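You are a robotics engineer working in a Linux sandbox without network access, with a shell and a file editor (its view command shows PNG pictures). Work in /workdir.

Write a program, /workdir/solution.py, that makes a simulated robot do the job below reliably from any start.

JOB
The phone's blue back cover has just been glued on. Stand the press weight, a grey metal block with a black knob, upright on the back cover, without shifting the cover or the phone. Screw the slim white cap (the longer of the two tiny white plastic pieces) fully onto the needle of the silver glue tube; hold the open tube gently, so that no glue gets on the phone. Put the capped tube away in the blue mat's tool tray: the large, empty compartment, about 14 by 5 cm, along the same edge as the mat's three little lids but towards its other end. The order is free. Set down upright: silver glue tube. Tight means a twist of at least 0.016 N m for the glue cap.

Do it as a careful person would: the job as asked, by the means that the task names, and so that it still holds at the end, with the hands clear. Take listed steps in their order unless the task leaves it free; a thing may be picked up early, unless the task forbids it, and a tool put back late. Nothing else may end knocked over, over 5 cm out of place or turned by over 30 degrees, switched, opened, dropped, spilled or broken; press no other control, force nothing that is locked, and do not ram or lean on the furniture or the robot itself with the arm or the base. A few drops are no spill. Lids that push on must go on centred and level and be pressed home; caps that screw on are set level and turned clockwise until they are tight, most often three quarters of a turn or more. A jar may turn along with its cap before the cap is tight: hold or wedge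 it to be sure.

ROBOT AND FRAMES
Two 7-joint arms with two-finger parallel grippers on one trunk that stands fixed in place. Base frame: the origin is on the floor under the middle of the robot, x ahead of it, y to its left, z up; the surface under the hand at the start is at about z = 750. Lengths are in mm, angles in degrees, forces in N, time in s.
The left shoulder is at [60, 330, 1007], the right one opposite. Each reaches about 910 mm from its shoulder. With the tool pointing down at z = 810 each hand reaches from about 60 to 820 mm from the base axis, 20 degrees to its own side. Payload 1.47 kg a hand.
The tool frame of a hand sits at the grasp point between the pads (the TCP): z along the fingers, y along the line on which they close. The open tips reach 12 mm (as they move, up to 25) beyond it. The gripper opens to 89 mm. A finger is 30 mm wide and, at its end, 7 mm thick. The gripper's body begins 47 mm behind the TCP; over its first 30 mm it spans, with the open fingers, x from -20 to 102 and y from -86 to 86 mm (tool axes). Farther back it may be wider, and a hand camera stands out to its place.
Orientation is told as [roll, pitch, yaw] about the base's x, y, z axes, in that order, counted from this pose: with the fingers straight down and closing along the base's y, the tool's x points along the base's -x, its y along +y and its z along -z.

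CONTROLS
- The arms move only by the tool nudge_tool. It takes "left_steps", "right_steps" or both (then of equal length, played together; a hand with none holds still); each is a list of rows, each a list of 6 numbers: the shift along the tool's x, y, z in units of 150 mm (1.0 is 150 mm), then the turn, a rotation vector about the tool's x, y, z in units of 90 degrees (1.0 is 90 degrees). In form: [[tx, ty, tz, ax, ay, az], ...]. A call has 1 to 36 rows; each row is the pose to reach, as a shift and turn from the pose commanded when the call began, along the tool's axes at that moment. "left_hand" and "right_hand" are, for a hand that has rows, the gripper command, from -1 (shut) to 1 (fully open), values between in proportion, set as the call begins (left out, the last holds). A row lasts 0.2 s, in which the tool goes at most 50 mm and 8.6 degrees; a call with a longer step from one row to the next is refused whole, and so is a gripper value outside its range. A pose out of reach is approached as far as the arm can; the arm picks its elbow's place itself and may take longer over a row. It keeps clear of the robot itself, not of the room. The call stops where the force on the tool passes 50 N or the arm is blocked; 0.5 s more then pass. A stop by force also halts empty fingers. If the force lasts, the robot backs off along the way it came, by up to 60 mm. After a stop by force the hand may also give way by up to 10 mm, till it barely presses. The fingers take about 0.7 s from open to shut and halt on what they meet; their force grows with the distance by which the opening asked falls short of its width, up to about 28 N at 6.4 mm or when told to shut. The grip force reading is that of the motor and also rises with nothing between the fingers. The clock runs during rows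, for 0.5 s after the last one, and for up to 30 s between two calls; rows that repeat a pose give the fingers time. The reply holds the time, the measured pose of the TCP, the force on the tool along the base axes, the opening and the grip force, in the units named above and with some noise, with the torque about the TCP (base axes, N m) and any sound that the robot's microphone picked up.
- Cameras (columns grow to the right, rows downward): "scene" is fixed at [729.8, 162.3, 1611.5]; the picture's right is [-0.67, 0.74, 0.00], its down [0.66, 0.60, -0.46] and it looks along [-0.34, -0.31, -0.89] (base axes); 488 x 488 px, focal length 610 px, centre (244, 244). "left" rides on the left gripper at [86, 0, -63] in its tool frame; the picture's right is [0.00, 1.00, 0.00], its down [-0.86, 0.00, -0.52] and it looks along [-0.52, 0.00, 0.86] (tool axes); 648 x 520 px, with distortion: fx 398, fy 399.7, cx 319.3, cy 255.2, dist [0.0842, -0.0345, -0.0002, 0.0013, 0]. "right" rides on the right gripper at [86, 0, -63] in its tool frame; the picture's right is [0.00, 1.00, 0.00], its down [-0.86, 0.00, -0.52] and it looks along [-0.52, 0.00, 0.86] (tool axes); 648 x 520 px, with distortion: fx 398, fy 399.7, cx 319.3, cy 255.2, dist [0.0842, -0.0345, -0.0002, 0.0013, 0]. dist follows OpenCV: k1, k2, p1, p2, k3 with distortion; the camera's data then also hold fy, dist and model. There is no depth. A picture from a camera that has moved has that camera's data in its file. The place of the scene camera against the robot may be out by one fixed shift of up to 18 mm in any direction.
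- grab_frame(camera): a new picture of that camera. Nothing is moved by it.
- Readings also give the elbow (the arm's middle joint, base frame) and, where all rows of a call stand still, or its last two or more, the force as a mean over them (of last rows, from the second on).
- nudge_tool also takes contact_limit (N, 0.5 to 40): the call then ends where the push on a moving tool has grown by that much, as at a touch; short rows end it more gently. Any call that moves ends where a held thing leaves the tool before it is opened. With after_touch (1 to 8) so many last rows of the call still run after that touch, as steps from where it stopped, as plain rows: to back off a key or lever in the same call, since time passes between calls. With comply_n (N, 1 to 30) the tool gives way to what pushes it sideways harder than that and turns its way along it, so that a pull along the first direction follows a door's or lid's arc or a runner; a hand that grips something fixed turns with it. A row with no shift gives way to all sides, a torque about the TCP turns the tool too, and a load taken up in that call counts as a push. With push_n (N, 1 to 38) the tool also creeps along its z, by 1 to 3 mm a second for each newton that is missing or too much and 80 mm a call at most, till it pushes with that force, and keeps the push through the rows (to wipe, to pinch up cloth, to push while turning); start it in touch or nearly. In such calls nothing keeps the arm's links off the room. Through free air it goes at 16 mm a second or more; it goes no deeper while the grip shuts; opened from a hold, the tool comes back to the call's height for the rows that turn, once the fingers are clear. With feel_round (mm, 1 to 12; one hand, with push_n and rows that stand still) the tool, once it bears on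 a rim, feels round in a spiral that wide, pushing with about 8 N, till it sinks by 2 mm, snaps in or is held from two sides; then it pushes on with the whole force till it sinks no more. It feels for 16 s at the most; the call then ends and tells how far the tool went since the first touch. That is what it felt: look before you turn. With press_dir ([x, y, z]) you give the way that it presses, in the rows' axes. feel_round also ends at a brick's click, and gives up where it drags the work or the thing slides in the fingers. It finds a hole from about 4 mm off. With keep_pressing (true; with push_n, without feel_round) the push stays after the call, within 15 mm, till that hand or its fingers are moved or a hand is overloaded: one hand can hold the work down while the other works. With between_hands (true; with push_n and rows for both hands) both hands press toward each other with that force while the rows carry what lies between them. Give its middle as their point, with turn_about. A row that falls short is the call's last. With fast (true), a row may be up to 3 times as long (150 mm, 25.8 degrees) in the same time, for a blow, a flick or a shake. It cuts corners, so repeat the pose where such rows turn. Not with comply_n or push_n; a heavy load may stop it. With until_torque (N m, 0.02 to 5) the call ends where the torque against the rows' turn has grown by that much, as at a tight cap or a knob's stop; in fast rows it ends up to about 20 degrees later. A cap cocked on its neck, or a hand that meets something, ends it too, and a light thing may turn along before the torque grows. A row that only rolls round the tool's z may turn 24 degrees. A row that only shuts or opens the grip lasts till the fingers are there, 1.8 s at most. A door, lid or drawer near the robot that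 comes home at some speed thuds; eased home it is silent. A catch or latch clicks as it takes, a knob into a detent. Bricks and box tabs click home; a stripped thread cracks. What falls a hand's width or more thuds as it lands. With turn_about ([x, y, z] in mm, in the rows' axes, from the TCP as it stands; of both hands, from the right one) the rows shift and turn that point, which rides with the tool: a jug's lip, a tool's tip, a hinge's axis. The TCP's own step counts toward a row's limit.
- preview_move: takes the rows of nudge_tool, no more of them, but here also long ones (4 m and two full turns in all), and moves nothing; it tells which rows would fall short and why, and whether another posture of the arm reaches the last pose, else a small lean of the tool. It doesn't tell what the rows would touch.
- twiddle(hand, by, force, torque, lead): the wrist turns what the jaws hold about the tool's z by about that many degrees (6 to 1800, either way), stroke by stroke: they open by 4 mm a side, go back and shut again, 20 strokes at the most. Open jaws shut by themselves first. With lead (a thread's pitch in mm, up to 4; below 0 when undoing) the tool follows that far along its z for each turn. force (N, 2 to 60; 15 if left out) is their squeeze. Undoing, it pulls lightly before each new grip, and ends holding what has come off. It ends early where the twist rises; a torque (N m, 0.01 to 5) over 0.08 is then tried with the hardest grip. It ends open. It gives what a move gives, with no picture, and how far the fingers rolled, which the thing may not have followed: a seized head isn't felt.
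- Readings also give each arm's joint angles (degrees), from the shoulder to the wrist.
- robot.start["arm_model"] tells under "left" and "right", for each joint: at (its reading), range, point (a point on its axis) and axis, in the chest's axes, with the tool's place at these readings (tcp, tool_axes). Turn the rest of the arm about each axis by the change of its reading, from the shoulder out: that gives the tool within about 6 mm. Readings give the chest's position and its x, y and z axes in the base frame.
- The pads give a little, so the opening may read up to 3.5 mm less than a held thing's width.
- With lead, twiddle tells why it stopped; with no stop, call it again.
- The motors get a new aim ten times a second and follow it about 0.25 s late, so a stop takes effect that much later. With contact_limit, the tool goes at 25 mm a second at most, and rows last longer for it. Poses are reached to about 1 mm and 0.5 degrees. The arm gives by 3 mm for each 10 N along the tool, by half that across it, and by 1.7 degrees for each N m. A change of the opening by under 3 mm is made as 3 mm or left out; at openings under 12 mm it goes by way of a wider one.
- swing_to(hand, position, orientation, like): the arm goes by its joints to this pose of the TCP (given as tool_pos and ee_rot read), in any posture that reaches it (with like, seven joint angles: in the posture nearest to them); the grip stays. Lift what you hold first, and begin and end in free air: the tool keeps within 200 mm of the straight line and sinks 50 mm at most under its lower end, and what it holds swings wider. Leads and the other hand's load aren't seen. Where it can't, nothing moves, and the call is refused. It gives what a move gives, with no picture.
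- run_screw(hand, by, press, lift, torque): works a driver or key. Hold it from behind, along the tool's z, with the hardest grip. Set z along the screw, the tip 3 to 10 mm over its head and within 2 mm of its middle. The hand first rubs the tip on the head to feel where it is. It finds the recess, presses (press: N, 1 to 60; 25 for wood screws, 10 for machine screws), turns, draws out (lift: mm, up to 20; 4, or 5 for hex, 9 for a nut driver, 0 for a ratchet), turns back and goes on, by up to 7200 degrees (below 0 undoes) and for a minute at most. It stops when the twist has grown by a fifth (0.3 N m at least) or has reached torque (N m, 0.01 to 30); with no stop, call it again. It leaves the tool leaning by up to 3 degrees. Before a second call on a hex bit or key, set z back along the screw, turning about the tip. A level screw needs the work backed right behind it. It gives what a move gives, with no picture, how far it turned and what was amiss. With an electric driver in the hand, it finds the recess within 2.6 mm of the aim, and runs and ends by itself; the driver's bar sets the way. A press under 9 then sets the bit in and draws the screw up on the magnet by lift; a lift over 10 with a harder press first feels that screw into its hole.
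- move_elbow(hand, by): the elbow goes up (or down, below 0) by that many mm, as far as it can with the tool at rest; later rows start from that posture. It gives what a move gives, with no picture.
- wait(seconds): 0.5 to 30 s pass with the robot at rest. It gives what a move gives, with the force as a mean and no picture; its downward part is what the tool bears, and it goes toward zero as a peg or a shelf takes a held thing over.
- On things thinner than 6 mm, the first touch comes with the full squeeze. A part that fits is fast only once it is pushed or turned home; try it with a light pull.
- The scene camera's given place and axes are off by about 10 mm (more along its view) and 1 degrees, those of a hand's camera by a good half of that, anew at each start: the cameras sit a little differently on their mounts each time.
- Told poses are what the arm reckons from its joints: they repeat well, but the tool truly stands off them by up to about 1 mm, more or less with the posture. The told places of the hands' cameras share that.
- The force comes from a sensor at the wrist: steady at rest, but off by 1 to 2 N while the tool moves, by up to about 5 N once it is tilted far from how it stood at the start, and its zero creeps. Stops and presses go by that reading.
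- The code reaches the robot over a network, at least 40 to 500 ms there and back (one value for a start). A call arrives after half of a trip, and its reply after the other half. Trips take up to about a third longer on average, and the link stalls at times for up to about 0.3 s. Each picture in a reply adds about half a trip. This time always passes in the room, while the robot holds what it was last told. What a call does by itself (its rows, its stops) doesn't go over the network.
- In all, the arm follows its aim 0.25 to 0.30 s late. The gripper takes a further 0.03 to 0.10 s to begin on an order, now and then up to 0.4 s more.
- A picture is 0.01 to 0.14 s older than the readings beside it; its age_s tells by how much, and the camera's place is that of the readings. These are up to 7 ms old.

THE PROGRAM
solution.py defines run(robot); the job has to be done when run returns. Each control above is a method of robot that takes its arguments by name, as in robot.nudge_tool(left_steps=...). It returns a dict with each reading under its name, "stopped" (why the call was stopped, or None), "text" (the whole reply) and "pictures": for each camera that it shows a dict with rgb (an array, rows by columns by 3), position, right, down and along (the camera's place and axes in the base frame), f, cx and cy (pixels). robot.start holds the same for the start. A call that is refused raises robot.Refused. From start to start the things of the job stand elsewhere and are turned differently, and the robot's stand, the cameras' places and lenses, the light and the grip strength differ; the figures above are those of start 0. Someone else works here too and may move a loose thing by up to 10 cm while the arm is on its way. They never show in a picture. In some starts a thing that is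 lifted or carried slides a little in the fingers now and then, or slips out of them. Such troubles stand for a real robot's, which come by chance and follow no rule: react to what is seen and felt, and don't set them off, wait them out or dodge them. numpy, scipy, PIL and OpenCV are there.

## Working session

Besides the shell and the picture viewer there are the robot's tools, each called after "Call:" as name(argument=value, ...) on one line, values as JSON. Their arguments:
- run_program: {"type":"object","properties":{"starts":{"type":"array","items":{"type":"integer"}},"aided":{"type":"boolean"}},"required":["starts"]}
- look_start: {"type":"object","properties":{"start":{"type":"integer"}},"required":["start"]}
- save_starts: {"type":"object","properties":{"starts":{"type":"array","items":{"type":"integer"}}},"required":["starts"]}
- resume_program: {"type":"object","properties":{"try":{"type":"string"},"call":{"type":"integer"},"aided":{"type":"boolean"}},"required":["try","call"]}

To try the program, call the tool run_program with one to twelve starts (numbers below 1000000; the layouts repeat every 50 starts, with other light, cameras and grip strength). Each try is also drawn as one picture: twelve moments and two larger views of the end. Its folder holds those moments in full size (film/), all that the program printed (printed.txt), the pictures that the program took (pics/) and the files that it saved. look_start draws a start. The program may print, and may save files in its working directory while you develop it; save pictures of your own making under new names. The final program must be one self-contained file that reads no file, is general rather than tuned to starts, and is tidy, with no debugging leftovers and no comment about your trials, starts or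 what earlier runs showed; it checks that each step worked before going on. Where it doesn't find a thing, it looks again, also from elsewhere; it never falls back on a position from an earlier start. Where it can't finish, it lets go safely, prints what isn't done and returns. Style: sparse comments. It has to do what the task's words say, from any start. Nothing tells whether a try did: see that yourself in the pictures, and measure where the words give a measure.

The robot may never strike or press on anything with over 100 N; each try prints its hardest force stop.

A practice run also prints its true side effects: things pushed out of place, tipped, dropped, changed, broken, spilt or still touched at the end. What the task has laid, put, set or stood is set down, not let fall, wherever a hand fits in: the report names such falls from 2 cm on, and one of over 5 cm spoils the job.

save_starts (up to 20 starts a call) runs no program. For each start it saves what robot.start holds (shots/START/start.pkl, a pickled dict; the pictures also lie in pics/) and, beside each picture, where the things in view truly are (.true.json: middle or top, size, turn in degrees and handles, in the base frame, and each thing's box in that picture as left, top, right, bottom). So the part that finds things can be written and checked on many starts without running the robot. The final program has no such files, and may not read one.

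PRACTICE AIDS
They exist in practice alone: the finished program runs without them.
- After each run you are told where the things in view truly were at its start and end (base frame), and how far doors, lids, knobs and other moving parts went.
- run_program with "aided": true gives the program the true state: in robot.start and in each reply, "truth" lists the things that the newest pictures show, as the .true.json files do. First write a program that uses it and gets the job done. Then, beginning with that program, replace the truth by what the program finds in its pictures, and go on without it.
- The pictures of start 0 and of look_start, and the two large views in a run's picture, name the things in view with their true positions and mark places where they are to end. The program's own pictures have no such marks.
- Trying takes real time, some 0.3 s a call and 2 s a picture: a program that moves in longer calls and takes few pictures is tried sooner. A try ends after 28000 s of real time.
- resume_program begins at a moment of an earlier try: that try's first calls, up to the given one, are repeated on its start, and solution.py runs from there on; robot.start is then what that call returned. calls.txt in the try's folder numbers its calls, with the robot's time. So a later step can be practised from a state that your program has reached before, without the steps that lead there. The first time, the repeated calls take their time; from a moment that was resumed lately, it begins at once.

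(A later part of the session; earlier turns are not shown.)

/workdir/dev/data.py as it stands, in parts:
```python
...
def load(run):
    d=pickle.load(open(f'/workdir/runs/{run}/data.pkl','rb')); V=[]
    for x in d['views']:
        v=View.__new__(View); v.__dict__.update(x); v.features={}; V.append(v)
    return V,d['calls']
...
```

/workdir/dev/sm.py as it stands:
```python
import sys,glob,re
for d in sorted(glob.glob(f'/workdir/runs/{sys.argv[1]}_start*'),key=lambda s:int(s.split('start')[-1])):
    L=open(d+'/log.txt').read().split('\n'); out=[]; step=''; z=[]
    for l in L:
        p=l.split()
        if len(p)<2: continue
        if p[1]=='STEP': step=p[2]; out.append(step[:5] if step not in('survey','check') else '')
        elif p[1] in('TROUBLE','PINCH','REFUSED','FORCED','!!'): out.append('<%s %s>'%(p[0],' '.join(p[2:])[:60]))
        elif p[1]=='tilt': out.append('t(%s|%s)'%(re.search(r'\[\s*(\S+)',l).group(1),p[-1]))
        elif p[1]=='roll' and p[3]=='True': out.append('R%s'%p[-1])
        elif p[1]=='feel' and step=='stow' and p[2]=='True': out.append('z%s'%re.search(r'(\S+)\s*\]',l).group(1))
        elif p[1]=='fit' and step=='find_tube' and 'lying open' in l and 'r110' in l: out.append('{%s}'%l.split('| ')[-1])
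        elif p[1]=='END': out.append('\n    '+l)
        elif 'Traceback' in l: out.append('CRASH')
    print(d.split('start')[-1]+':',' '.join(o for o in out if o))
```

```bash
cd /workdir; python3 dev/sm.py 049
```

```text
74: find_ {[501, -112, 766] y171 t90} stand <45 (20.0, 0, -12)> t(-0.6|t1) cap_t tight R360 place stow <275 tipped> find_ {[485, -224, 762] y170 t78} stand <296 (20.0, 0, -12)> <324 lay45_20_178> find_ {[530, -73, 766] y-1 t74} stand <339 (-8, 0, 5)> find_ {[490, -133, 761] y-2 t79} stand <371 (20.0, 0, -12)> t(-10.2|t12) t(1.|t1) stow <423 tipped> find_ {[485, -238, 768] y-2 t90} stand <445 (20.0, 0, -12)> <469 lay62_-30_90> find_ {[479, -91, 766] y89 t90} stand <483 (20.0, 0, -12)> t(-0.6|t1) <528 the standing capped tube is not where it was looked for> find_ {[512, -229, 762] y-179 t78} stand <552 (20.0, 0, -12)> t(-12.2|t13) t(0.2|t1) stow <621 tipped> find_ {[489, -243, 768] y-1 t90} stand <643 (20.0, 0, -12)> <666 lay106_112_0> find_ {[622, -136, 766] y1 t90} stand <682 (20.0, 0, -12)> t(1.4|t0) t(-1.|t3) <735 nudge_tool row 1 steps farther than a row can; nothing moved> <735 nudge_tool was refused: row 1 steps farther than a row can; > <737 nudge_tool row 1 steps farther than a row can; nothing moved> <737 nudge_tool was refused: row 1 steps farther than a row can; > find_ <737 nudge_tool row 1 steps farther than a row can; nothing moved> <737 nudge_tool was refused: row 1 steps farther than a row can; > <737 nudge_tool row 1 steps farther than a row can; nothing moved> <737 nudge_tool was refused: row 1 steps farther than a row can; > <737 nudge_tool row 1 steps farther than a row can; nothing moved> <737 nudge_tool was refused: row 1 steps farther than a row can; > <737 nudge_tool row 1 steps farther than a row can; nothing moved> <737 nudge_tool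 was refused: row 1 steps farther than a row can; > <737 nudge_tool row 1 steps farther than a row can; nothing moved> <737 nudge_tool was refused: row 1 steps farther than a row can; > <737 the tube is nowhere to be seen> <739 nudge_tool row 1 steps farther than a row can; nothing moved> <739 nudge_tool was refused: row 1 steps farther than a row can; > find_ <739 nudge_tool row 1 steps farther than a row can; nothing moved> <739 nudge_tool was refused: row 1 steps farther than a row can; > <739 nudge_tool row 1 steps farther than a row can; nothing moved> <739 nudge_tool was refused: row 1 steps farther than a row can; > <739 nudge_tool row 1 steps farther than a row can; nothing moved> <739 nudge_tool was refused: row 1 steps farther than a row can; > <739 nudge_tool row 1 steps farther than a row can; nothing moved> <739 nudge_tool was refused: row 1 steps farther than a row can; > <739 nudge_tool row 1 steps farther than a row can; nothing moved> <739 nudge_tool was refused: row 1 steps farther than a row can; > <739 the tube is nowhere to be seen> <741 nudge_tool row 1 steps farther than a row can; nothing moved> <741 nudge_tool was refused: row 1 steps farther than a row can; > find_ <741 nudge_tool row 1 steps farther than a row can; nothing moved> <741 nudge_tool was refused: row 1 steps farther than a row can; > <741 nudge_tool row 1 steps farther than a row can; nothing moved> <741 nudge_tool was refused: row 1 steps farther than a row can; > <741 nudge_tool row 1 steps farther than a row can; nothing moved> <741 nudge_tool was refused: row 1 steps farther than a row can; > <741 nudge_tool row 1 steps farther than a row can; nothing moved> <741 nudge_tool was refused: row 1 steps farther than a row can; > <741 nudge_tool row 1 steps farther than a row can; nothing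 moved> <741 nudge_tool was refused: row 1 steps farther than a row can; > <741 the tube is nowhere to be seen> <743 nudge_tool row 1 steps farther than a row can; nothing moved> <743 nudge_tool was refused: row 1 steps farther than a row can; > find_ <743 nudge_tool row 1 steps farther than a row can; nothing moved> <743 nudge_tool was refused: row 1 steps farther than a row can; > <743 nudge_tool row 1 steps farther than a row can; nothing moved> <743 nudge_tool was refused: row 1 steps farther than a row can; > <743 nudge_tool row 1 steps farther than a row can; nothing moved> <743 nudge_tool was refused: row 1 steps farther than a row can; > <743 nudge_tool row 1 steps farther than a row can; nothing moved> <743 nudge_tool was refused: row 1 steps farther than a row can; > <743 nudge_tool row 1 steps farther than a row can; nothing moved> <743 nudge_tool was refused: row 1 steps farther than a row can; > <743 the tube is nowhere to be seen> <745 nudge_tool row 1 steps farther than a row can; nothing moved> <745 nudge_tool was refused: row 1 steps farther than a row can; > find_ <745 nudge_tool row 1 steps farther than a row can; nothing moved> <745 nudge_tool was refused: row 1 steps farther than a row can; > <745 nudge_tool row 1 steps farther than a row can; nothing moved> <745 nudge_tool was refused: row 1 steps farther than a row can; > <745 nudge_tool row 1 steps farther than a row can; nothing moved> <745 nudge_tool was refused: row 1 steps farther than a row can; > <745 nudge_tool row 1 steps farther than a row can; nothing moved> <745 nudge_tool was refused: row 1 steps farther than a row can; > <745 nudge_tool row 1 steps farther than a row can; nothing moved> <745 nudge_tool was refused: row 1 steps farther than a row can; > <745 the tube is nowhere to be seen>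 <747 nudge_tool row 1 steps farther than a row can; nothing moved> <747 nudge_tool was refused: row 1 steps farther than a row can; > find_ <747 nudge_tool row 1 steps farther than a row can; nothing moved> <747 nudge_tool was refused: row 1 steps farther than a row can; > <747 nudge_tool row 1 steps farther than a row can; nothing moved> <747 nudge_tool was refused: row 1 steps farther than a row can; > <747 nudge_tool row 1 steps farther than a row can; nothing moved> <747 nudge_tool was refused: row 1 steps farther than a row can; > <747 nudge_tool row 1 steps farther than a row can; nothing moved> <747 nudge_tool was refused: row 1 steps farther than a row can; > <747 nudge_tool row 1 steps farther than a row can; nothing moved> <747 nudge_tool was refused: row 1 steps farther than a row can; > <747 the tube is nowhere to be seen> <749 nudge_tool row 1 steps farther than a row can; nothing moved> <749 nudge_tool was refused: row 1 steps farther than a row can; > find_ <749 nudge_tool row 1 steps farther than a row can; nothing moved> <749 nudge_tool was refused: row 1 steps farther than a row can; > <749 nudge_tool row 1 steps farther than a row can; nothing moved> <749 nudge_tool was refused: row 1 steps farther than a row can; > <749 nudge_tool row 1 steps farther than a row can; nothing moved> <749 nudge_tool was refused: row 1 steps farther than a row can; > <749 nudge_tool row 1 steps farther than a row can; nothing moved> <749 nudge_tool was refused: row 1 steps farther than a row can; > <749 nudge_tool row 1 steps farther than a row can; nothing moved> <749 nudge_tool was refused: row 1 steps farther than a row can; > <749 the tube is nowhere to be seen> <752 nudge_tool row 1 steps farther than a row can; nothing moved> <752 nudge_tool was refused: row 1 steps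 farther than a row can; > find_ <752 nudge_tool row 1 steps farther than a row can; nothing moved> <752 nudge_tool was refused: row 1 steps farther than a row can; > <752 nudge_tool row 1 steps farther than a row can; nothing moved> <752 nudge_tool was refused: row 1 steps farther than a row can; > <752 nudge_tool row 1 steps farther than a row can; nothing moved> <752 nudge_tool was refused: row 1 steps farther than a row can; > <752 nudge_tool row 1 steps farther than a row can; nothing moved> <752 nudge_tool was refused: row 1 steps farther than a row can; > <752 nudge_tool row 1 steps farther than a row can; nothing moved> <752 nudge_tool was refused: row 1 steps farther than a row can; > <752 the tube is nowhere to be seen> <754 nudge_tool row 1 steps farther than a row can; nothing moved> <754 nudge_tool was refused: row 1 steps farther than a row can; > find_ <754 nudge_tool row 1 steps farther than a row can; nothing moved> <754 nudge_tool was refused: row 1 steps farther than a row can; > <754 nudge_tool row 1 steps farther than a row can; nothing moved> <754 nudge_tool was refused: row 1 steps farther than a row can; > <754 nudge_tool row 1 steps farther than a row can; nothing moved> <754 nudge_tool was refused: row 1 steps farther than a row can; > <754 nudge_tool row 1 steps farther than a row can; nothing moved> <754 nudge_tool was refused: row 1 steps farther than a row can; > <754 nudge_tool row 1 steps farther than a row can; nothing moved> <754 nudge_tool was refused: row 1 steps farther than a row can; > <754 the tube is nowhere to be seen> <756 nudge_tool row 1 steps farther than a row can; nothing moved> <756 nudge_tool was refused: row 1 steps farther than a row can; > find_ <756 nudge_tool row 1 steps farther than a row can; nothing moved> <756 nudge_tool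 was refused: row 1 steps farther than a row can; > <756 nudge_tool row 1 steps farther than a row can; nothing moved> <756 nudge_tool was refused: row 1 steps farther than a row can; > <756 nudge_tool row 1 steps farther than a row can; nothing moved> <756 nudge_tool was refused: row 1 steps farther than a row can; > <756 nudge_tool row 1 steps farther than a row can; nothing moved> <756 nudge_tool was refused: row 1 steps farther than a row can; > <756 nudge_tool row 1 steps farther than a row can; nothing moved> <756 nudge_tool was refused: row 1 steps farther than a row can; > <756 the tube is nowhere to be seen> <758 nudge_tool row 1 steps farther than a row can; nothing moved> <758 nudge_tool was refused: row 1 steps farther than a row can; > find_ <758 nudge_tool row 1 steps farther than a row can; nothing moved> <758 nudge_tool was refused: row 1 steps farther than a row can; > <758 nudge_tool row 1 steps farther than a row can; nothing moved> <758 nudge_tool was refused: row 1 steps farther than a row can; > <758 nudge_tool row 1 steps farther than a row can; nothing moved> <758 nudge_tool was refused: row 1 steps farther than a row can; > <758 nudge_tool row 1 steps farther than a row can; nothing moved> <758 nudge_tool was refused: row 1 steps farther than a row can; > <758 nudge_tool row 1 steps farther than a row can; nothing moved> <758 nudge_tool was refused: row 1 steps farther than a row can; > <758 the tube is nowhere to be seen> <760 nudge_tool row 1 steps farther than a row can; nothing moved> <760 nudge_tool was refused: row 1 steps farther than a row can; > find_ <760 nudge_tool row 1 steps farther than a row can; nothing moved> <760 nudge_tool was refused: row 1 steps farther than a row can; > <760 nudge_tool row 1 steps farther than a row can; nothing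 moved> <760 nudge_tool was refused: row 1 steps farther than a row can; > <760 nudge_tool row 1 steps farther than a row can; nothing moved> <760 nudge_tool was refused: row 1 steps farther than a row can; > <760 nudge_tool row 1 steps farther than a row can; nothing moved> <760 nudge_tool was refused: row 1 steps farther than a row can; > <760 nudge_tool row 1 steps farther than a row can; nothing moved> <760 nudge_tool was refused: row 1 steps farther than a row can; > <760 the tube is nowhere to be seen> <762 nudge_tool row 1 steps farther than a row can; nothing moved> <762 nudge_tool was refused: row 1 steps farther than a row can; > find_ <762 nudge_tool row 1 steps farther than a row can; nothing moved> <762 nudge_tool was refused: row 1 steps farther than a row can; > <762 nudge_tool row 1 steps farther than a row can; nothing moved> <762 nudge_tool was refused: row 1 steps farther than a row can; > <762 nudge_tool row 1 steps farther than a row can; nothing moved> <762 nudge_tool was refused: row 1 steps farther than a row can; > <762 nudge_tool row 1 steps farther than a row can; nothing moved> <762 nudge_tool was refused: row 1 steps farther than a row can; > <762 nudge_tool row 1 steps farther than a row can; nothing moved> <762 nudge_tool was refused: row 1 steps farther than a row can; > <762 the tube is nowhere to be seen> <764 nudge_tool row 1 steps farther than a row can; nothing moved> <764 nudge_tool was refused: row 1 steps farther than a row can; > find_ <764 nudge_tool row 1 steps farther than a row can; nothing moved> <764 nudge_tool was refused: row 1 steps farther than a row can; > <764 nudge_tool row 1 steps farther than a row can; nothing moved> <764 nudge_tool was refused: row 1 steps farther than a row can; > <764 nudge_tool row 1 steps farther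 than a row can; nothing moved> <764 nudge_tool was refused: row 1 steps farther than a row can; > <764 nudge_tool row 1 steps farther than a row can; nothing moved> <764 nudge_tool was refused: row 1 steps farther than a row can; > <764 nudge_tool row 1 steps farther than a row can; nothing moved> <764 nudge_tool was refused: row 1 steps farther than a row can; > <764 the tube is nowhere to be seen> <766 nudge_tool row 1 steps farther than a row can; nothing moved> <766 nudge_tool was refused: row 1 steps farther than a row can; > find_ <766 nudge_tool row 1 steps farther than a row can; nothing moved> <766 nudge_tool was refused: row 1 steps farther than a row can; > <766 nudge_tool row 1 steps farther than a row can; nothing moved> <766 nudge_tool was refused: row 1 steps farther than a row can; > <766 nudge_tool row 1 steps farther than a row can; nothing moved> <766 nudge_tool was refused: row 1 steps farther than a row can; > <766 nudge_tool row 1 steps farther than a row can; nothing moved> <766 nudge_tool was refused: row 1 steps farther than a row can; > <766 nudge_tool row 1 steps farther than a row can; nothing moved> <766 nudge_tool was refused: row 1 steps farther than a row can; > <766 the tube is nowhere to be seen> <768 nudge_tool row 1 steps farther than a row can; nothing moved> <768 nudge_tool was refused: row 1 steps farther than a row can; > find_ <768 nudge_tool row 1 steps farther than a row can; nothing moved> <768 nudge_tool was refused: row 1 steps farther than a row can; > <768 nudge_tool row 1 steps farther than a row can; nothing moved> <768 nudge_tool was refused: row 1 steps farther than a row can; > <768 nudge_tool row 1 steps farther than a row can; nothing moved> <768 nudge_tool was refused: row 1 steps farther than a row can; > <768 nudge_tool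 row 1 steps farther than a row can; nothing moved> <768 nudge_tool was refused: row 1 steps farther than a row can; > <768 nudge_tool row 1 steps farther than a row can; nothing moved> <768 nudge_tool was refused: row 1 steps farther than a row can; > <768 the tube is nowhere to be seen> <770 nudge_tool row 1 steps farther than a row can; nothing moved> <770 nudge_tool was refused: row 1 steps farther than a row can; > find_ <770 nudge_tool row 1 steps farther than a row can; nothing moved> <770 nudge_tool was refused: row 1 steps farther than a row can; > <770 nudge_tool row 1 steps farther than a row can; nothing moved> <770 nudge_tool was refused: row 1 steps farther than a row can; > <770 nudge_tool row 1 steps farther than a row can; no< truncated 38017 characters >used: row 1 steps farther than a row can; > <864 nudge_tool row 1 steps farther than a row can; nothing moved> <864 nudge_tool was refused: row 1 steps farther than a row can; > <864 nudge_tool row 1 steps farther than a row can; nothing moved> <864 nudge_tool was refused: row 1 steps farther than a row can; > <864 nudge_tool row 1 steps farther than a row can; nothing moved> <864 nudge_tool was refused: row 1 steps farther than a row can; > <864 the tube is nowhere to be seen> <866 nudge_tool row 1 steps farther than a row can; nothing moved> <866 nudge_tool was refused: row 1 steps farther than a row can; > find_ <866 nudge_tool row 1 steps farther than a row can; nothing moved> <866 nudge_tool was refused: row 1 steps farther than a row can; > <866 nudge_tool row 1 steps farther than a row can; nothing moved> <866 nudge_tool was refused: row 1 steps farther than a row can; > <866 nudge_tool row 1 steps farther than a row can; nothing moved> <866 nudge_tool was refused: row 1 steps farther than a row can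; > <866 nudge_tool row 1 steps farther than a row can; nothing moved> <866 nudge_tool was refused: row 1 steps farther than a row can; > <866 nudge_tool row 1 steps farther than a row can; nothing moved> <866 nudge_tool was refused: row 1 steps farther than a row can; > <866 the tube is nowhere to be seen> <868 nudge_tool row 1 steps farther than a row can; nothing moved> <868 nudge_tool was refused: row 1 steps farther than a row can; > find_ <868 nudge_tool row 1 steps farther than a row can; nothing moved> <868 nudge_tool was refused: row 1 steps farther than a row can; > <868 nudge_tool row 1 steps farther than a row can; nothing moved> <868 nudge_tool was refused: row 1 steps farther than a row can; > <868 nudge_tool row 1 steps farther than a row can; nothing moved> <868 nudge_tool was refused: row 1 steps farther than a row can; > <868 nudge_tool row 1 steps farther than a row can; nothing moved> <868 nudge_tool was refused: row 1 steps farther than a row can; > <868 nudge_tool row 1 steps farther than a row can; nothing moved> <868 nudge_tool was refused: row 1 steps farther than a row can; > <868 the tube is nowhere to be seen> <870 nudge_tool row 1 steps farther than a row can; nothing moved> <870 nudge_tool was refused: row 1 steps farther than a row can; > find_ <870 nudge_tool row 1 steps farther than a row can; nothing moved> <870 nudge_tool was refused: row 1 steps farther than a row can; > <870 nudge_tool row 1 steps farther than a row can; nothing moved> <870 nudge_tool was refused: row 1 steps farther than a row can; > <870 nudge_tool row 1 steps farther than a row can; nothing moved> <870 nudge_tool was refused: row 1 steps farther than a row can; > <870 nudge_tool row 1 steps farther than a row can; nothing moved> <870 nudge_tool was refused: row 1 steps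 farther than a row can; > <870 nudge_tool row 1 steps farther than a row can; nothing moved> <870 nudge_tool was refused: row 1 steps farther than a row can; > <870 the tube is nowhere to be seen> <872 nudge_tool row 1 steps farther than a row can; nothing moved> <872 nudge_tool was refused: row 1 steps farther than a row can; > find_ <872 nudge_tool row 1 steps farther than a row can; nothing moved> <872 nudge_tool was refused: row 1 steps farther than a row can; > <872 nudge_tool row 1 steps farther than a row can; nothing moved> <872 nudge_tool was refused: row 1 steps farther than a row can; > <872 nudge_tool row 1 steps farther than a row can; nothing moved> <872 nudge_tool was refused: row 1 steps farther than a row can; > <872 nudge_tool row 1 steps farther than a row can; nothing moved> <872 nudge_tool was refused: row 1 steps farther than a row can; > <872 nudge_tool row 1 steps farther than a row can; nothing moved> <872 nudge_tool was refused: row 1 steps farther than a row can; > <872 the tube is nowhere to be seen> <874 nudge_tool row 1 steps farther than a row can; nothing moved> <874 nudge_tool was refused: row 1 steps farther than a row can; > find_ <874 nudge_tool row 1 steps farther than a row can; nothing moved> <874 nudge_tool was refused: row 1 steps farther than a row can; > <874 nudge_tool row 1 steps farther than a row can; nothing moved> <874 nudge_tool was refused: row 1 steps farther than a row can; > <874 nudge_tool row 1 steps farther than a row can; nothing moved> <874 nudge_tool was refused: row 1 steps farther than a row can; > <874 nudge_tool row 1 steps farther than a row can; nothing moved> <874 nudge_tool was refused: row 1 steps farther than a row can; > <874 nudge_tool row 1 steps farther than a row can; nothing moved> <874 nudge_tool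 was refused: row 1 steps farther than a row can; > <874 the tube is nowhere to be seen> <876 nudge_tool row 1 steps farther than a row can; nothing moved> <876 nudge_tool was refused: row 1 steps farther than a row can; > find_ <876 nudge_tool row 1 steps farther than a row can; nothing moved> <876 nudge_tool was refused: row 1 steps farther than a row can; > <876 nudge_tool row 1 steps farther than a row can; nothing moved> <876 nudge_tool was refused: row 1 steps farther than a row can; > <876 nudge_tool row 1 steps farther than a row can; nothing moved> <876 nudge_tool was refused: row 1 steps farther than a row can; > <876 nudge_tool row 1 steps farther than a row can; nothing moved> <876 nudge_tool was refused: row 1 steps farther than a row can; > <876 nudge_tool row 1 steps farther than a row can; nothing moved> <876 nudge_tool was refused: row 1 steps farther than a row can; > <876 the tube is nowhere to be seen> <878 nudge_tool row 1 steps farther than a row can; nothing moved> <878 nudge_tool was refused: row 1 steps farther than a row can; > find_ <878 nudge_tool row 1 steps farther than a row can; nothing moved> <878 nudge_tool was refused: row 1 steps farther than a row can; > <878 nudge_tool row 1 steps farther than a row can; nothing moved> <878 nudge_tool was refused: row 1 steps farther than a row can; > <878 nudge_tool row 1 steps farther than a row can; nothing moved> <878 nudge_tool was refused: row 1 steps farther than a row can; > <878 nudge_tool row 1 steps farther than a row can; nothing moved> <878 nudge_tool was refused: row 1 steps farther than a row can; > <878 nudge_tool row 1 steps farther than a row can; nothing moved> <878 nudge_tool was refused: row 1 steps farther than a row can; > <878 the tube is nowhere to be seen> <880 nudge_tool row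 1 steps farther than a row can; nothing moved> <880 nudge_tool was refused: row 1 steps farther than a row can; > find_ <880 nudge_tool row 1 steps farther than a row can; nothing moved> <880 nudge_tool was refused: row 1 steps farther than a row can; > <880 nudge_tool row 1 steps farther than a row can; nothing moved> <880 nudge_tool was refused: row 1 steps farther than a row can; > <880 nudge_tool row 1 steps farther than a row can; nothing moved> <880 nudge_tool was refused: row 1 steps farther than a row can; > <880 nudge_tool row 1 steps farther than a row can; nothing moved> <880 nudge_tool was refused: row 1 steps farther than a row can; > <880 nudge_tool row 1 steps farther than a row can; nothing moved> <880 nudge_tool was refused: row 1 steps farther than a row can; > <880 the tube is nowhere to be seen> <882 nudge_tool row 1 steps farther than a row can; nothing moved> <882 nudge_tool was refused: row 1 steps farther than a row can; > find_ <882 nudge_tool row 1 steps farther than a row can; nothing moved> <882 nudge_tool was refused: row 1 steps farther than a row can; > <882 nudge_tool row 1 steps farther than a row can; nothing moved> <882 nudge_tool was refused: row 1 steps farther than a row can; > <882 nudge_tool row 1 steps farther than a row can; nothing moved> <882 nudge_tool was refused: row 1 steps farther than a row can; > <882 nudge_tool row 1 steps farther than a row can; nothing moved> <882 nudge_tool was refused: row 1 steps farther than a row can; > <882 nudge_tool row 1 steps farther than a row can; nothing moved> <882 nudge_tool was refused: row 1 steps farther than a row can; > <882 the tube is nowhere to be seen> <884 nudge_tool row 1 steps farther than a row can; nothing moved> <884 nudge_tool was refused: row 1 steps farther than a row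 can; > find_ <884 nudge_tool row 1 steps farther than a row can; nothing moved> <884 nudge_tool was refused: row 1 steps farther than a row can; > <884 nudge_tool row 1 steps farther than a row can; nothing moved> <884 nudge_tool was refused: row 1 steps farther than a row can; > <884 nudge_tool row 1 steps farther than a row can; nothing moved> <884 nudge_tool was refused: row 1 steps farther than a row can; > <884 nudge_tool row 1 steps farther than a row can; nothing moved> <884 nudge_tool was refused: row 1 steps farther than a row can; > <884 nudge_tool row 1 steps farther than a row can; nothing moved> <884 nudge_tool was refused: row 1 steps farther than a row can; > <884 the tube is nowhere to be seen> <887 nudge_tool row 1 steps farther than a row can; nothing moved> <887 nudge_tool was refused: row 1 steps farther than a row can; > find_ <887 nudge_tool row 1 steps farther than a row can; nothing moved> <887 nudge_tool was refused: row 1 steps farther than a row can; > <887 nudge_tool row 1 steps farther than a row can; nothing moved> <887 nudge_tool was refused: row 1 steps farther than a row can; > <887 nudge_tool row 1 steps farther than a row can; nothing moved> <887 nudge_tool was refused: row 1 steps farther than a row can; > <887 nudge_tool row 1 steps farther than a row can; nothing moved> <887 nudge_tool was refused: row 1 steps farther than a row can; > <887 nudge_tool row 1 steps farther than a row can; nothing moved> <887 nudge_tool was refused: row 1 steps farther than a row can; > <887 the tube is nowhere to be seen> <889 nudge_tool row 1 steps farther than a row can; nothing moved> <889 nudge_tool was refused: row 1 steps farther than a row can; > find_ <889 nudge_tool row 1 steps farther than a row can; nothing moved> <889 nudge_tool was refused: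 row 1 steps farther than a row can; > <889 nudge_tool row 1 steps farther than a row can; nothing moved> <889 nudge_tool was refused: row 1 steps farther than a row can; > <889 nudge_tool row 1 steps farther than a row can; nothing moved> <889 nudge_tool was refused: row 1 steps farther than a row can; > <889 nudge_tool row 1 steps farther than a row can; nothing moved> <889 nudge_tool was refused: row 1 steps farther than a row can; > <889 nudge_tool row 1 steps farther than a row can; nothing moved> <889 nudge_tool was refused: row 1 steps farther than a row can; > <889 the tube is nowhere to be seen> <891 nudge_tool row 1 steps farther than a row can; nothing moved> <891 nudge_tool was refused: row 1 steps farther than a row can; > find_ <891 nudge_tool row 1 steps farther than a row can; nothing moved> <891 nudge_tool was refused: row 1 steps farther than a row can; > <891 nudge_tool row 1 steps farther than a row can; nothing moved> <891 nudge_tool was refused: row 1 steps farther than a row can; > <891 nudge_tool row 1 steps farther than a row can; nothing moved> <891 nudge_tool was refused: row 1 steps farther than a row can; > <891 nudge_tool row 1 steps farther than a row can; nothing moved> <891 nudge_tool was refused: row 1 steps farther than a row can; > <891 nudge_tool row 1 steps farther than a row can; nothing moved> <891 nudge_tool was refused: row 1 steps farther than a row can; > <891 the tube is nowhere to be seen> <893 nudge_tool row 1 steps farther than a row can; nothing moved> <893 nudge_tool was refused: row 1 steps farther than a row can; > <893 nudge_tool row 1 steps farther than a row can; nothing moved> <893 nudge_tool was refused: row 1 steps farther than a row can; > 
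    893 END [480, 27, 788] y96 t1 [483, 25, 762] y-90 t1 [516, -203, 795] y-176 t35 [517, -229, 831] y-87 t35
75: find_ {[551, -162, 766] y171 t90} stand <42 (20.0, 0, -12)> <42 the lying open tube has been moved> find_ {[450, -199, 766] y-159 t90} stand <61 (20.0, 0, -12)> t(-2.6|t3) cap_t tight R359 place stow <285 tipped> find_ {[508, -275, 762] y169 t78} stand <307 (20.0, 0, -12)> <338 lay45_20_178> find_ {[580, -125, 766] y0 t74} stand <353 (-8, 0, 5)> find_ {[511, -185, 761] y-2 t79} stand <386 (20.0, 0, -12)> t(-10.6|t12) t(0.6|t1) stow <438 tipped> find_ {[509, -291, 770] y-2 t88} stand <458 (20.0, 0, -12)> <483 lay62_-30_90> find_ {[530, -143, 766] y88 t90} stand <498 (20.0, 0, -12)> t(1.4|t0) t(-1.|t2) stow <569 tipped> find_ {[527, -281, 762] y180 t78} stand <590 (20.0, 0, -12)> <613 lay106_112_0> find_ {[672, -187, 761] y-180 t79} stand <630 (20.0, 0, -12)> t(-11.|t12) t(1.8|t0) stow <698 tipped> find_ {[512, -295, 768] y7 t90} stand <719 (20.0, 0, -12)> <754 lay100_85_270> find_ {[644, -181, 771] y-90 t90} stand <774 (20.0, 0, -12)> t(-8.2|t0) t(-1.|t8) <808 the standing open tube is not where it was looked for> find_ {[507, -296, 763] y179 t77} stand <830 (20.0, 0, -12)> t(-13.8|t14) t(0.6|t2) stow <900 tipped> find_ {[515, -295, 768] y11 t90} stand <921 (20.0, 0, -12)> <940 right hand out of reach, approached as far as the arm can: r> <941 a pose is out of the right arm's reach> <949 right hand out of reach, approached as far as the arm can: r> <950 a pose is out of the right arm's reach> find_ <951 right hand out of reach, approached as far as the arm can: r> <952 a pose is out of the right arm's reach> <953 right hand out of reach, approached as far as the arm can: r> <954 a pose is out of the right arm's reach> <955 right hand out of reach, approached as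 far as the arm can: r> <956 a pose is out of the right arm's reach> <957 right hand out of reach, approached as far as the arm can: r> <958 a pose is out of the right arm's reach> <958 right hand out of reach, approached as far as the arm can: r> <960 a pose is out of the right arm's reach> <960 the tube is nowhere to be seen> <962 right hand out of reach, approached as far as the arm can: r> <963 a pose is out of the right arm's reach> find_ <964 right hand out of reach, approached as far as the arm can: r> <964 a pose is out of the right arm's reach> <965 right hand out of reach, approached as far as the arm can: r> <966 a pose is out of the right arm's reach> <967 right hand out of reach, approached as far as the arm can: r> <968 a pose is out of the right arm's reach> {[696, -187, 771] y89 t90} <978 the standing capped tube is not where it was looked for> {[696, -187, 771] y89 t90} stand <994 swing_to it found no way there; nothing moved> <994 swing_to was refused: it found no way there; nothing moved> <997 swing_to it found no way there; nothing moved> <997 swing_to was refused: it found no way there; nothing moved> <1002 (20.0, 0, 0)> <1020 the right hand was stopped: stopped in row 14 (right hand): > find_ {[522, -284, 762] y171 t78} stand <1051 (20.0, 0, -12)> t(-12.2|t13) t(-0.2|t1) stow z872.5 
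    1144 END [533, -23, 788] y97 t1 [533, -25, 762] y-90 t1 [673, -187, 806] y-90 t0 [673, -187, 850] y1 t0
```

```bash
cd /workdir; python3 - <<'E'
s=open('dev/sm.py').read()
s=s.replace("""    print(d.split('start')[-1]+':',' '.join(o for o in out if o))""","""    res=[]
    for o in out:
        k=re.sub(r'^<\\d+ ','<',o)
        if o and not (o[0]=='<' and 'was refused' in o) and k not in [re.sub(r'^<\\d+ ','<',r) for r in res[-3:] if r[0] in '<f']: res.append(o)
    t=' '.join(res); print(d.split('start')[-1]+':',t if len(t)<1700 else t[:1500]+' ... '+t[-170:])""")
open('dev/sm.py','w').write(s)
E
awk '$1>=680 && $1<=735' runs/049_start74/log.txt | grep -vE "fit v" | cut -c1-150 | head -20; echo; awk '$1>=483 && $1<=528' runs/049_start74/log.txt | grep -vE "fit v" | cut -c1-150 | head; echo; awk '$1>=774 && $1<=808' runs/049_start75/log.txt | cut -c1-150 | head -14;  awk '$1>=940 && $1<=951' runs/049_start75/log.txt | cut -c1-220 | head -8
```

```text
682   travel r [ 620. -154.  820.] h-89 l-12 [  9.  31.   6. 101.  12.  46.  94.]
682   PINCH (20.0, 0, -12)
687   feel True r [ 621.6 -153.7  783.3] h-89 l-12 w46.0 g0.1 F[-0.6  0.6  0.4] Tz0.00
689   grip 27.3 r [ 621.9 -154.1  784.1] h-89 l-12 w29.2 g4.0 F[-0.7  0.   2.4] Tz0.01
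690   grip 34.3 r [ 621.8 -154.   783.3] h-89 l-12 w34.5 g0.0 F[0.6 0.9 0.2] Tz0.00
692   grip 25.3 r [ 621.4 -154.2  783.1] h-89 l-12 w29.2 g12.7 F[-0.4  0.7 -0.4] Tz-0.01
708   tilt [  1.4 181.5] [488, -173, 826] y-179 t0
712   tilt [ -1.  181.5] [487, -173, 827] y-179 t3
733   feel True r [ 501.7 -193.2  829.8] h92 l78 w29.2 g12.4 F[-0.5  0.9 -0.9] Tz-0.06
735   grip 55.0 r [ 501.3 -193.   829.7] h92 l78 w55.2 g0.0 F[-0.5  0.6 -0.1] Tz-0.05
735    REFUSED nudge_tool row 1 steps farther than a row can; nothing moved
735   TROUBLE nudge_tool was refused: row 1 steps farther than a row can; nothing moved

483   travel r [495. -91. 821.] h-1 l-12 [ 20.  24.   8. 110.   3.  57.  26.]
483   PINCH (20.0, 0, -12)
486   feel False r [494.9 -90.3 781.3] h-1 l-12 w45.6 g0.1 F[-0.4  0.1 -0.5] Tz0.00
488   grip 27.3 r [495.1 -90.4 781.6] h-1 l-12 w30.8 g10.6 F[-1.1 -0.8  2.3] Tz0.00
499   tilt [ -0.6 180.8] [489, -174, 829] y-179 t1
517   feel True r [ 501.  -191.6  824.3] h91 l76 w30.8 g10.2 F[0.1 0.3 0.7] Tz-0.06
519   grip 55.0 r [ 501.  -191.6  824.3] h91 l76 w54.9 g0.1 F[-0.6  0.6 -0.3] Tz-0.06
528   travel r [ 510. -265.  838.] h104 l75 [ -30.   41.   14.  105.   49.   90. -147.]
528   TROUBLE the standing capped tube is not where it was looked for

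774   travel r [ 623. -180.  820.] h180 l-12 [   4.   26.   12.  112.  -16.   32. -152.]
774   PINCH (20.0, 0, -12)
774      fit v82 lying capped tube r28 [ 652.6 -179.8  753. ] a180 sc 0.79 err [8.6 1.2] | [644, -181, 771] y-90 t90
777   feel False r [ 622.7 -179.9  781.3] h180 l-12 w46.8 g0.1 F[-0.7  0.4  0.4] Tz0.01
777      fit v83 lying capped tube r18 [ 653.8 -178.8  753. ] a180 sc 0.70 err [9.8 2.2] | [644, -181, 771] y-90 t90
778   grip 27.3 r [ 622.4 -180.1  782. ] h180 l-12 w30.4 g7.3 F[-1.   0.4  1.1] Tz0.00
780   grip 34.3 r [ 622.4 -180.1  781.9] h180 l-12 w34.4 g0.1 F[-0.6  0.5  0.5] Tz0.00
781   grip 25.3 r [ 622.4 -180.2  782. ] h180 l-12 w30.4 g10.1 F[-1.1  0.6  0.9] Tz0.01
791   tilt [-8.2 -0.8] [508, -232, 823] y179 t0
794   tilt [-1. -1.] [509, -236, 821] y179 t8
801   feel True r [ 508.4 -242.1  829.8] h89 l69 w30.4 g10.4 F[-0.5  1.3  0.8] Tz-0.08
803   grip 55.0 r [ 508.4 -242.4  830. ] h89 l69 w55.2 g0.1 F[-0.5  0.7  1.3] Tz-0.08
808   travel r [ 524. -319.  839.] h98 l75 [ -37.   43.   15.  101.   48.   91. -145.]
808      fit v86 standing open tube r25 [ 507.8 -234.2  753. ] a179 sc 0.13 err [ 0.8 61.8] | [507, -296, 763] y179 t77
940    !! right hand out of reach, approached as far as the arm can: row 1 (row 1: the arm is stretched; short by 9.0 mm and 0.0 degrees)
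941   TROUBLE a pose is out of the right arm's reach
946   feel True r [ 714.9 -186.8  784.9] h-0 l-12 w30.9 g12.9 F[-0.4  0.4  0.7] Tz0.02
947   grip 48.9 r [ 714.9 -186.8  784.9] h-0 l-12 w48.7 g0.1 F[-0.6  0.3  0.5] Tz0.01
949    !! right hand out of reach, approached as far as the arm can: row 3 (row 3: the arm is stretched; short by 11.0 mm and 0.0 degrees)
950   TROUBLE a pose is out of the right arm's reach
950 STEP find_tube
951    !! right hand out of reach, approached as far as the arm can: row 2 (row 2: the arm is stretched; short by 21.0 mm and 0.0 degrees)
```

```bash
cd /workdir; head -c 600 runs/049_start74/calls.txt; echo; awk '{for(i=1;i<=NF;i++) if ($i ~ /^[0-9.]+$/ && i<=4 && $i>=692 && $i<=736 && i>1) {print substr($0,1,160); break}}' runs/049_start74/calls.txt | head -20; ls runs/049_start74/film; python3 - <<'E'
import pickle
d=pickle.load(open('/workdir/shots/0/start.pkl','rb'))
print([j['range'] for j in d['arm_model']['right']['joints']] if 'joints' in d['arm_model']['right'] else d['arm_model']['right'].keys())
E
```

```text
1 1.9 s swing_to
2 2.8 s nudge_tool
3 5.9 s swing_to
4 6.8 s nudge_tool
5 7.0 s grab_frame
6 11.7 s swing_to
7 12.8 s nudge_tool
8 12.9 s grab_frame
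9 14.3 s nudge_tool
10 18.8 s swing_to
11 19.7 s nudge_tool
12 24.1 s swing_to
13 25.2 s nudge_tool
14 25.4 s grab_frame
15 26.9 s nudge_tool
16 29.0 s swing_to
17 29.9 s nudge_tool
18 30.1 s grab_frame
19 32.6 s swing_to
20 33.5 s nudge_tool
21 33.6 s grab_frame
22 37.3 s swing_to
23 38.4 s nudge_tool
24 38.6 s grab_frame
25 41.1 s nudge_tool
26 42.9 s swing_to
27 45.1 s nudge_tool
28 45.2 s grab_frame
29 48.4 s nudge_tool
30 48.6 s grab_frame
31
392 692.1 s nudge_tool
393 697.5 s nudge_tool
394 705.1 s nudge_tool
395 708.2 s nudge_tool
396 708.3 s grab_frame
397 711.8 s nudge_tool
398 712.0 s grab_frame
399 715.4 s nudge_tool
400 719.1 s nudge_tool
401 723.5 s nudge_tool
402 726.5 s nudge_tool
403 729.7 s nudge_tool
404 733.3 s nudge_tool
405 735.2 s nudge_tool
00_0s.png
01_30s.png
02_72s.png
03_110s.png
04_158s.png
05_221s.png
06_275s.png
07_385s.png
08_531s.png
09_656s.png
10_768s.png
11_893s.png
dict_keys(['at', 'range', 'point', 'axis', 'slides', 'tcp', 'tool_axes'])
```

```bash
cd /workdir; cp runs/049_start74/film/$(ls runs/049_start74/film | tail -1) pics/m.png
```

```text
(no output)
```

View /workdir/pics/m.png

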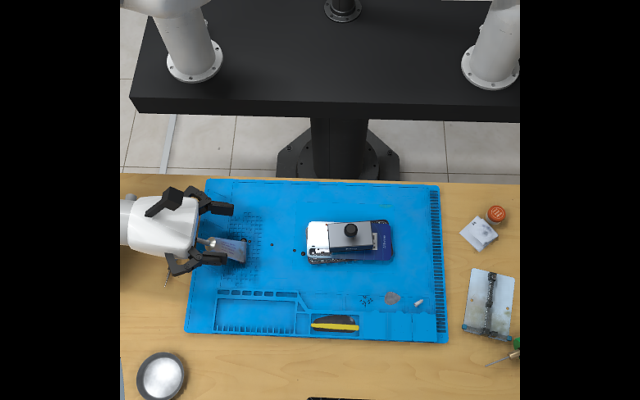

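```bash
cd /workdir; cat > solution.py <<'E'
import numpy as np
def run(robot):
    s=robot.start
    for k in ('right_tool_pos','right_ee_rot','right_elbow','right_joint angles'): print(k,s[k])
    r=robot.move_elbow(hand='right',by=150)
    for k in ('right_tool_pos','right_ee_rot','right_elbow','right_joint angles','stopped'): print(k,r[k])
E
python3 - <<'E'
import pickle
d=pickle.load(open('/workdir/shots/0/start.pkl','rb'))
print(d['arm_model']['right']['range'])
E
```

```text
[[-175.0, 175.0], [-116.0, 118.0], [-175.0, 175.0], [-3.0, 181.0], [-175.0, 175.0], [-95.0, 178.0], [-175.0, 175.0]]
```

Call:
resume_program(try="049_start74", call=397)

```text
start 74: the program ran to its end; ended at 713 s after 1 calls; force stops 0; side effects: glue tube is still touched; picture: runs/050_start74/film.png
truly, at the start (base frame, mm): press weight middle [714.0, -68.0, 776.0], turned 90.0 degrees; phone back cover middle [484.0, 25.0, 762.0], turned -90.0 degrees; glue tube middle [501.0, -112.0, 766.0], turned 171.0 degrees; mat tool tray top [623.0, -137.0, 753.0], turned -90.0 degrees; glue cap middle [482.0, 139.0, 757.0], turned -175.0 degrees; precision screwdriver middle [520.0, -297.0, 757.0], turned 81.0 degrees; screwdriver swivel cap middle [455.0, -286.0, 759.0], turned to 0.0 degrees (shut 0.0, open 360.0); paste jar lid middle [423.0, 300.0, 769.0], turned -90.0 degrees; opened phone middle [484.0, 25.0, 757.0], turned -83.0 degrees; stained wipe middle [458.0, 271.0, 754.0], its own corners [[463.0, 239.0, 750.0], [457.0, 232.0, 751.0], [450.0, 240.0, 752.0], [450.0, 249.0, 753.0]], 31% lying open; holder thumb screw middle [546.0, 282.0, 772.0], turned to 0.0 degrees (shut 0.0, open 360.0); solder paste jar middle [423.0, 300.0, 760.0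], turned -90.0 degrees; metal opening pick middle [585.0, 105.0, 755.0], turned -90.0 degrees; dispensing tip middle [593.0, 151.0, 756.0], turned -144.0 degrees; sensor ribbon middle [462.0, -18.0, 762.0]; holder backstop middle [546.0, 282.0, 760.0], slid to 0.0 (shut 0.0, open 20.0)
truly, at the end (base frame, mm): press weight middle [481.0, 27.0, 788.0], turned 97.0 degrees; phone back cover middle [483.0, 25.0, 762.0], turned -90.0 degrees; glue tube middle [487.0, -173.0, 827.0], turned -179.0 degrees; mat tool tray top [623.0, -137.0, 753.0], turned -90.0 degrees; glue cap middle [487.0, -175.0, 871.0], turned -89.0 degrees; precision screwdriver middle [520.0, -297.0, 757.0], turned 81.0 degrees; silicone repair mat middle [510.0, -30.0, 754.0], turned -90.0 degrees; sensor ribbon middle [462.0, -18.0, 761.0]; opened phone middle [484.0, 25.0, 757.0], turned -83.0 degrees; paste jar lid middle [423.0, 300.0, 769.0], turned -90.0 degrees; solder paste jar middle [423.0, 300.0, 760.0], turned -90.0 degrees; plastic pry card middle [634.0, 3.0, 753.0], turned -90.0 degrees; yellow spudger middle [640.0, 4.0, 757.0], turned -90.0 degrees; stained wipe middle [458.0, 271.0, 754.0], its own corners [[463.0, 239.0, 750.0], [457.0, 232.0, 751.0], [450.0, 240.0, 752.0], [450.0, 249.0, 753.0]], 31% lying open; steel parts dish middle [735.0, -285.0, 758.0], turned -90.0 degrees; temperature dial middle [427.0, 584.0, 801.0], turned to 0.0 degrees (shut 0.0, open 240.0)
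truly, parts that move: screwdriver swivel cap turns from 0 (shut) to 360 (open) degrees: 0 at the start, 0 to 0 on the way, 0 at the end; holder thumb screw turns from 0 (shut) to 360 (open) degrees: 0 at the start, 0 to 0 on the way, 0 at the end; holder backstop slides from 0 (shut) to 20 (open) mm: 0 at the start, 0 to 0 on the way, 0 at the end; stripper switch slides from 0 (shut) to 8 (open) mm: 0 at the start, 0 to 0 on the way, 0 at the end; sprung holder jaw slides from 0 (shut) to 24 (open) mm: -0 at the start, -0 to -0 on the way, -0 at the end; right mat lid turns from 0 (shut) to 150 (open) degrees: -0 at the start, -0 to -0 on the way, -0 at the end; middle mat lid turns from 0 (shut) to 150 (open) degrees: -0 at the start, -0 to -0 on the way, -0 at the end; left mat lid turns from 0 (shut) to 150 (open) degrees: -0 at the start, -0 to -0 on the way, -0 at the end
right_tool_pos [487.3, -191.3, 844.5]
right_ee_rot [-0.6, 80.4, -89.1]
right_elbow [327.0, -415.1, 1107.2]
right_joint angles [-18.6, 60.3, 5.3, 98.7, -111.4, -83.1, 21.7]
right_tool_pos [487.3, -191.4, 844.5]
right_ee_rot [-0.7, 80.4, -89.2]
right_elbow [327.0, -415.1, 1107.2]
right_joint angles [-18.5, 60.3, 5.3, 98.7, -111.4, -83.1, 21.8]
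stopped None
```

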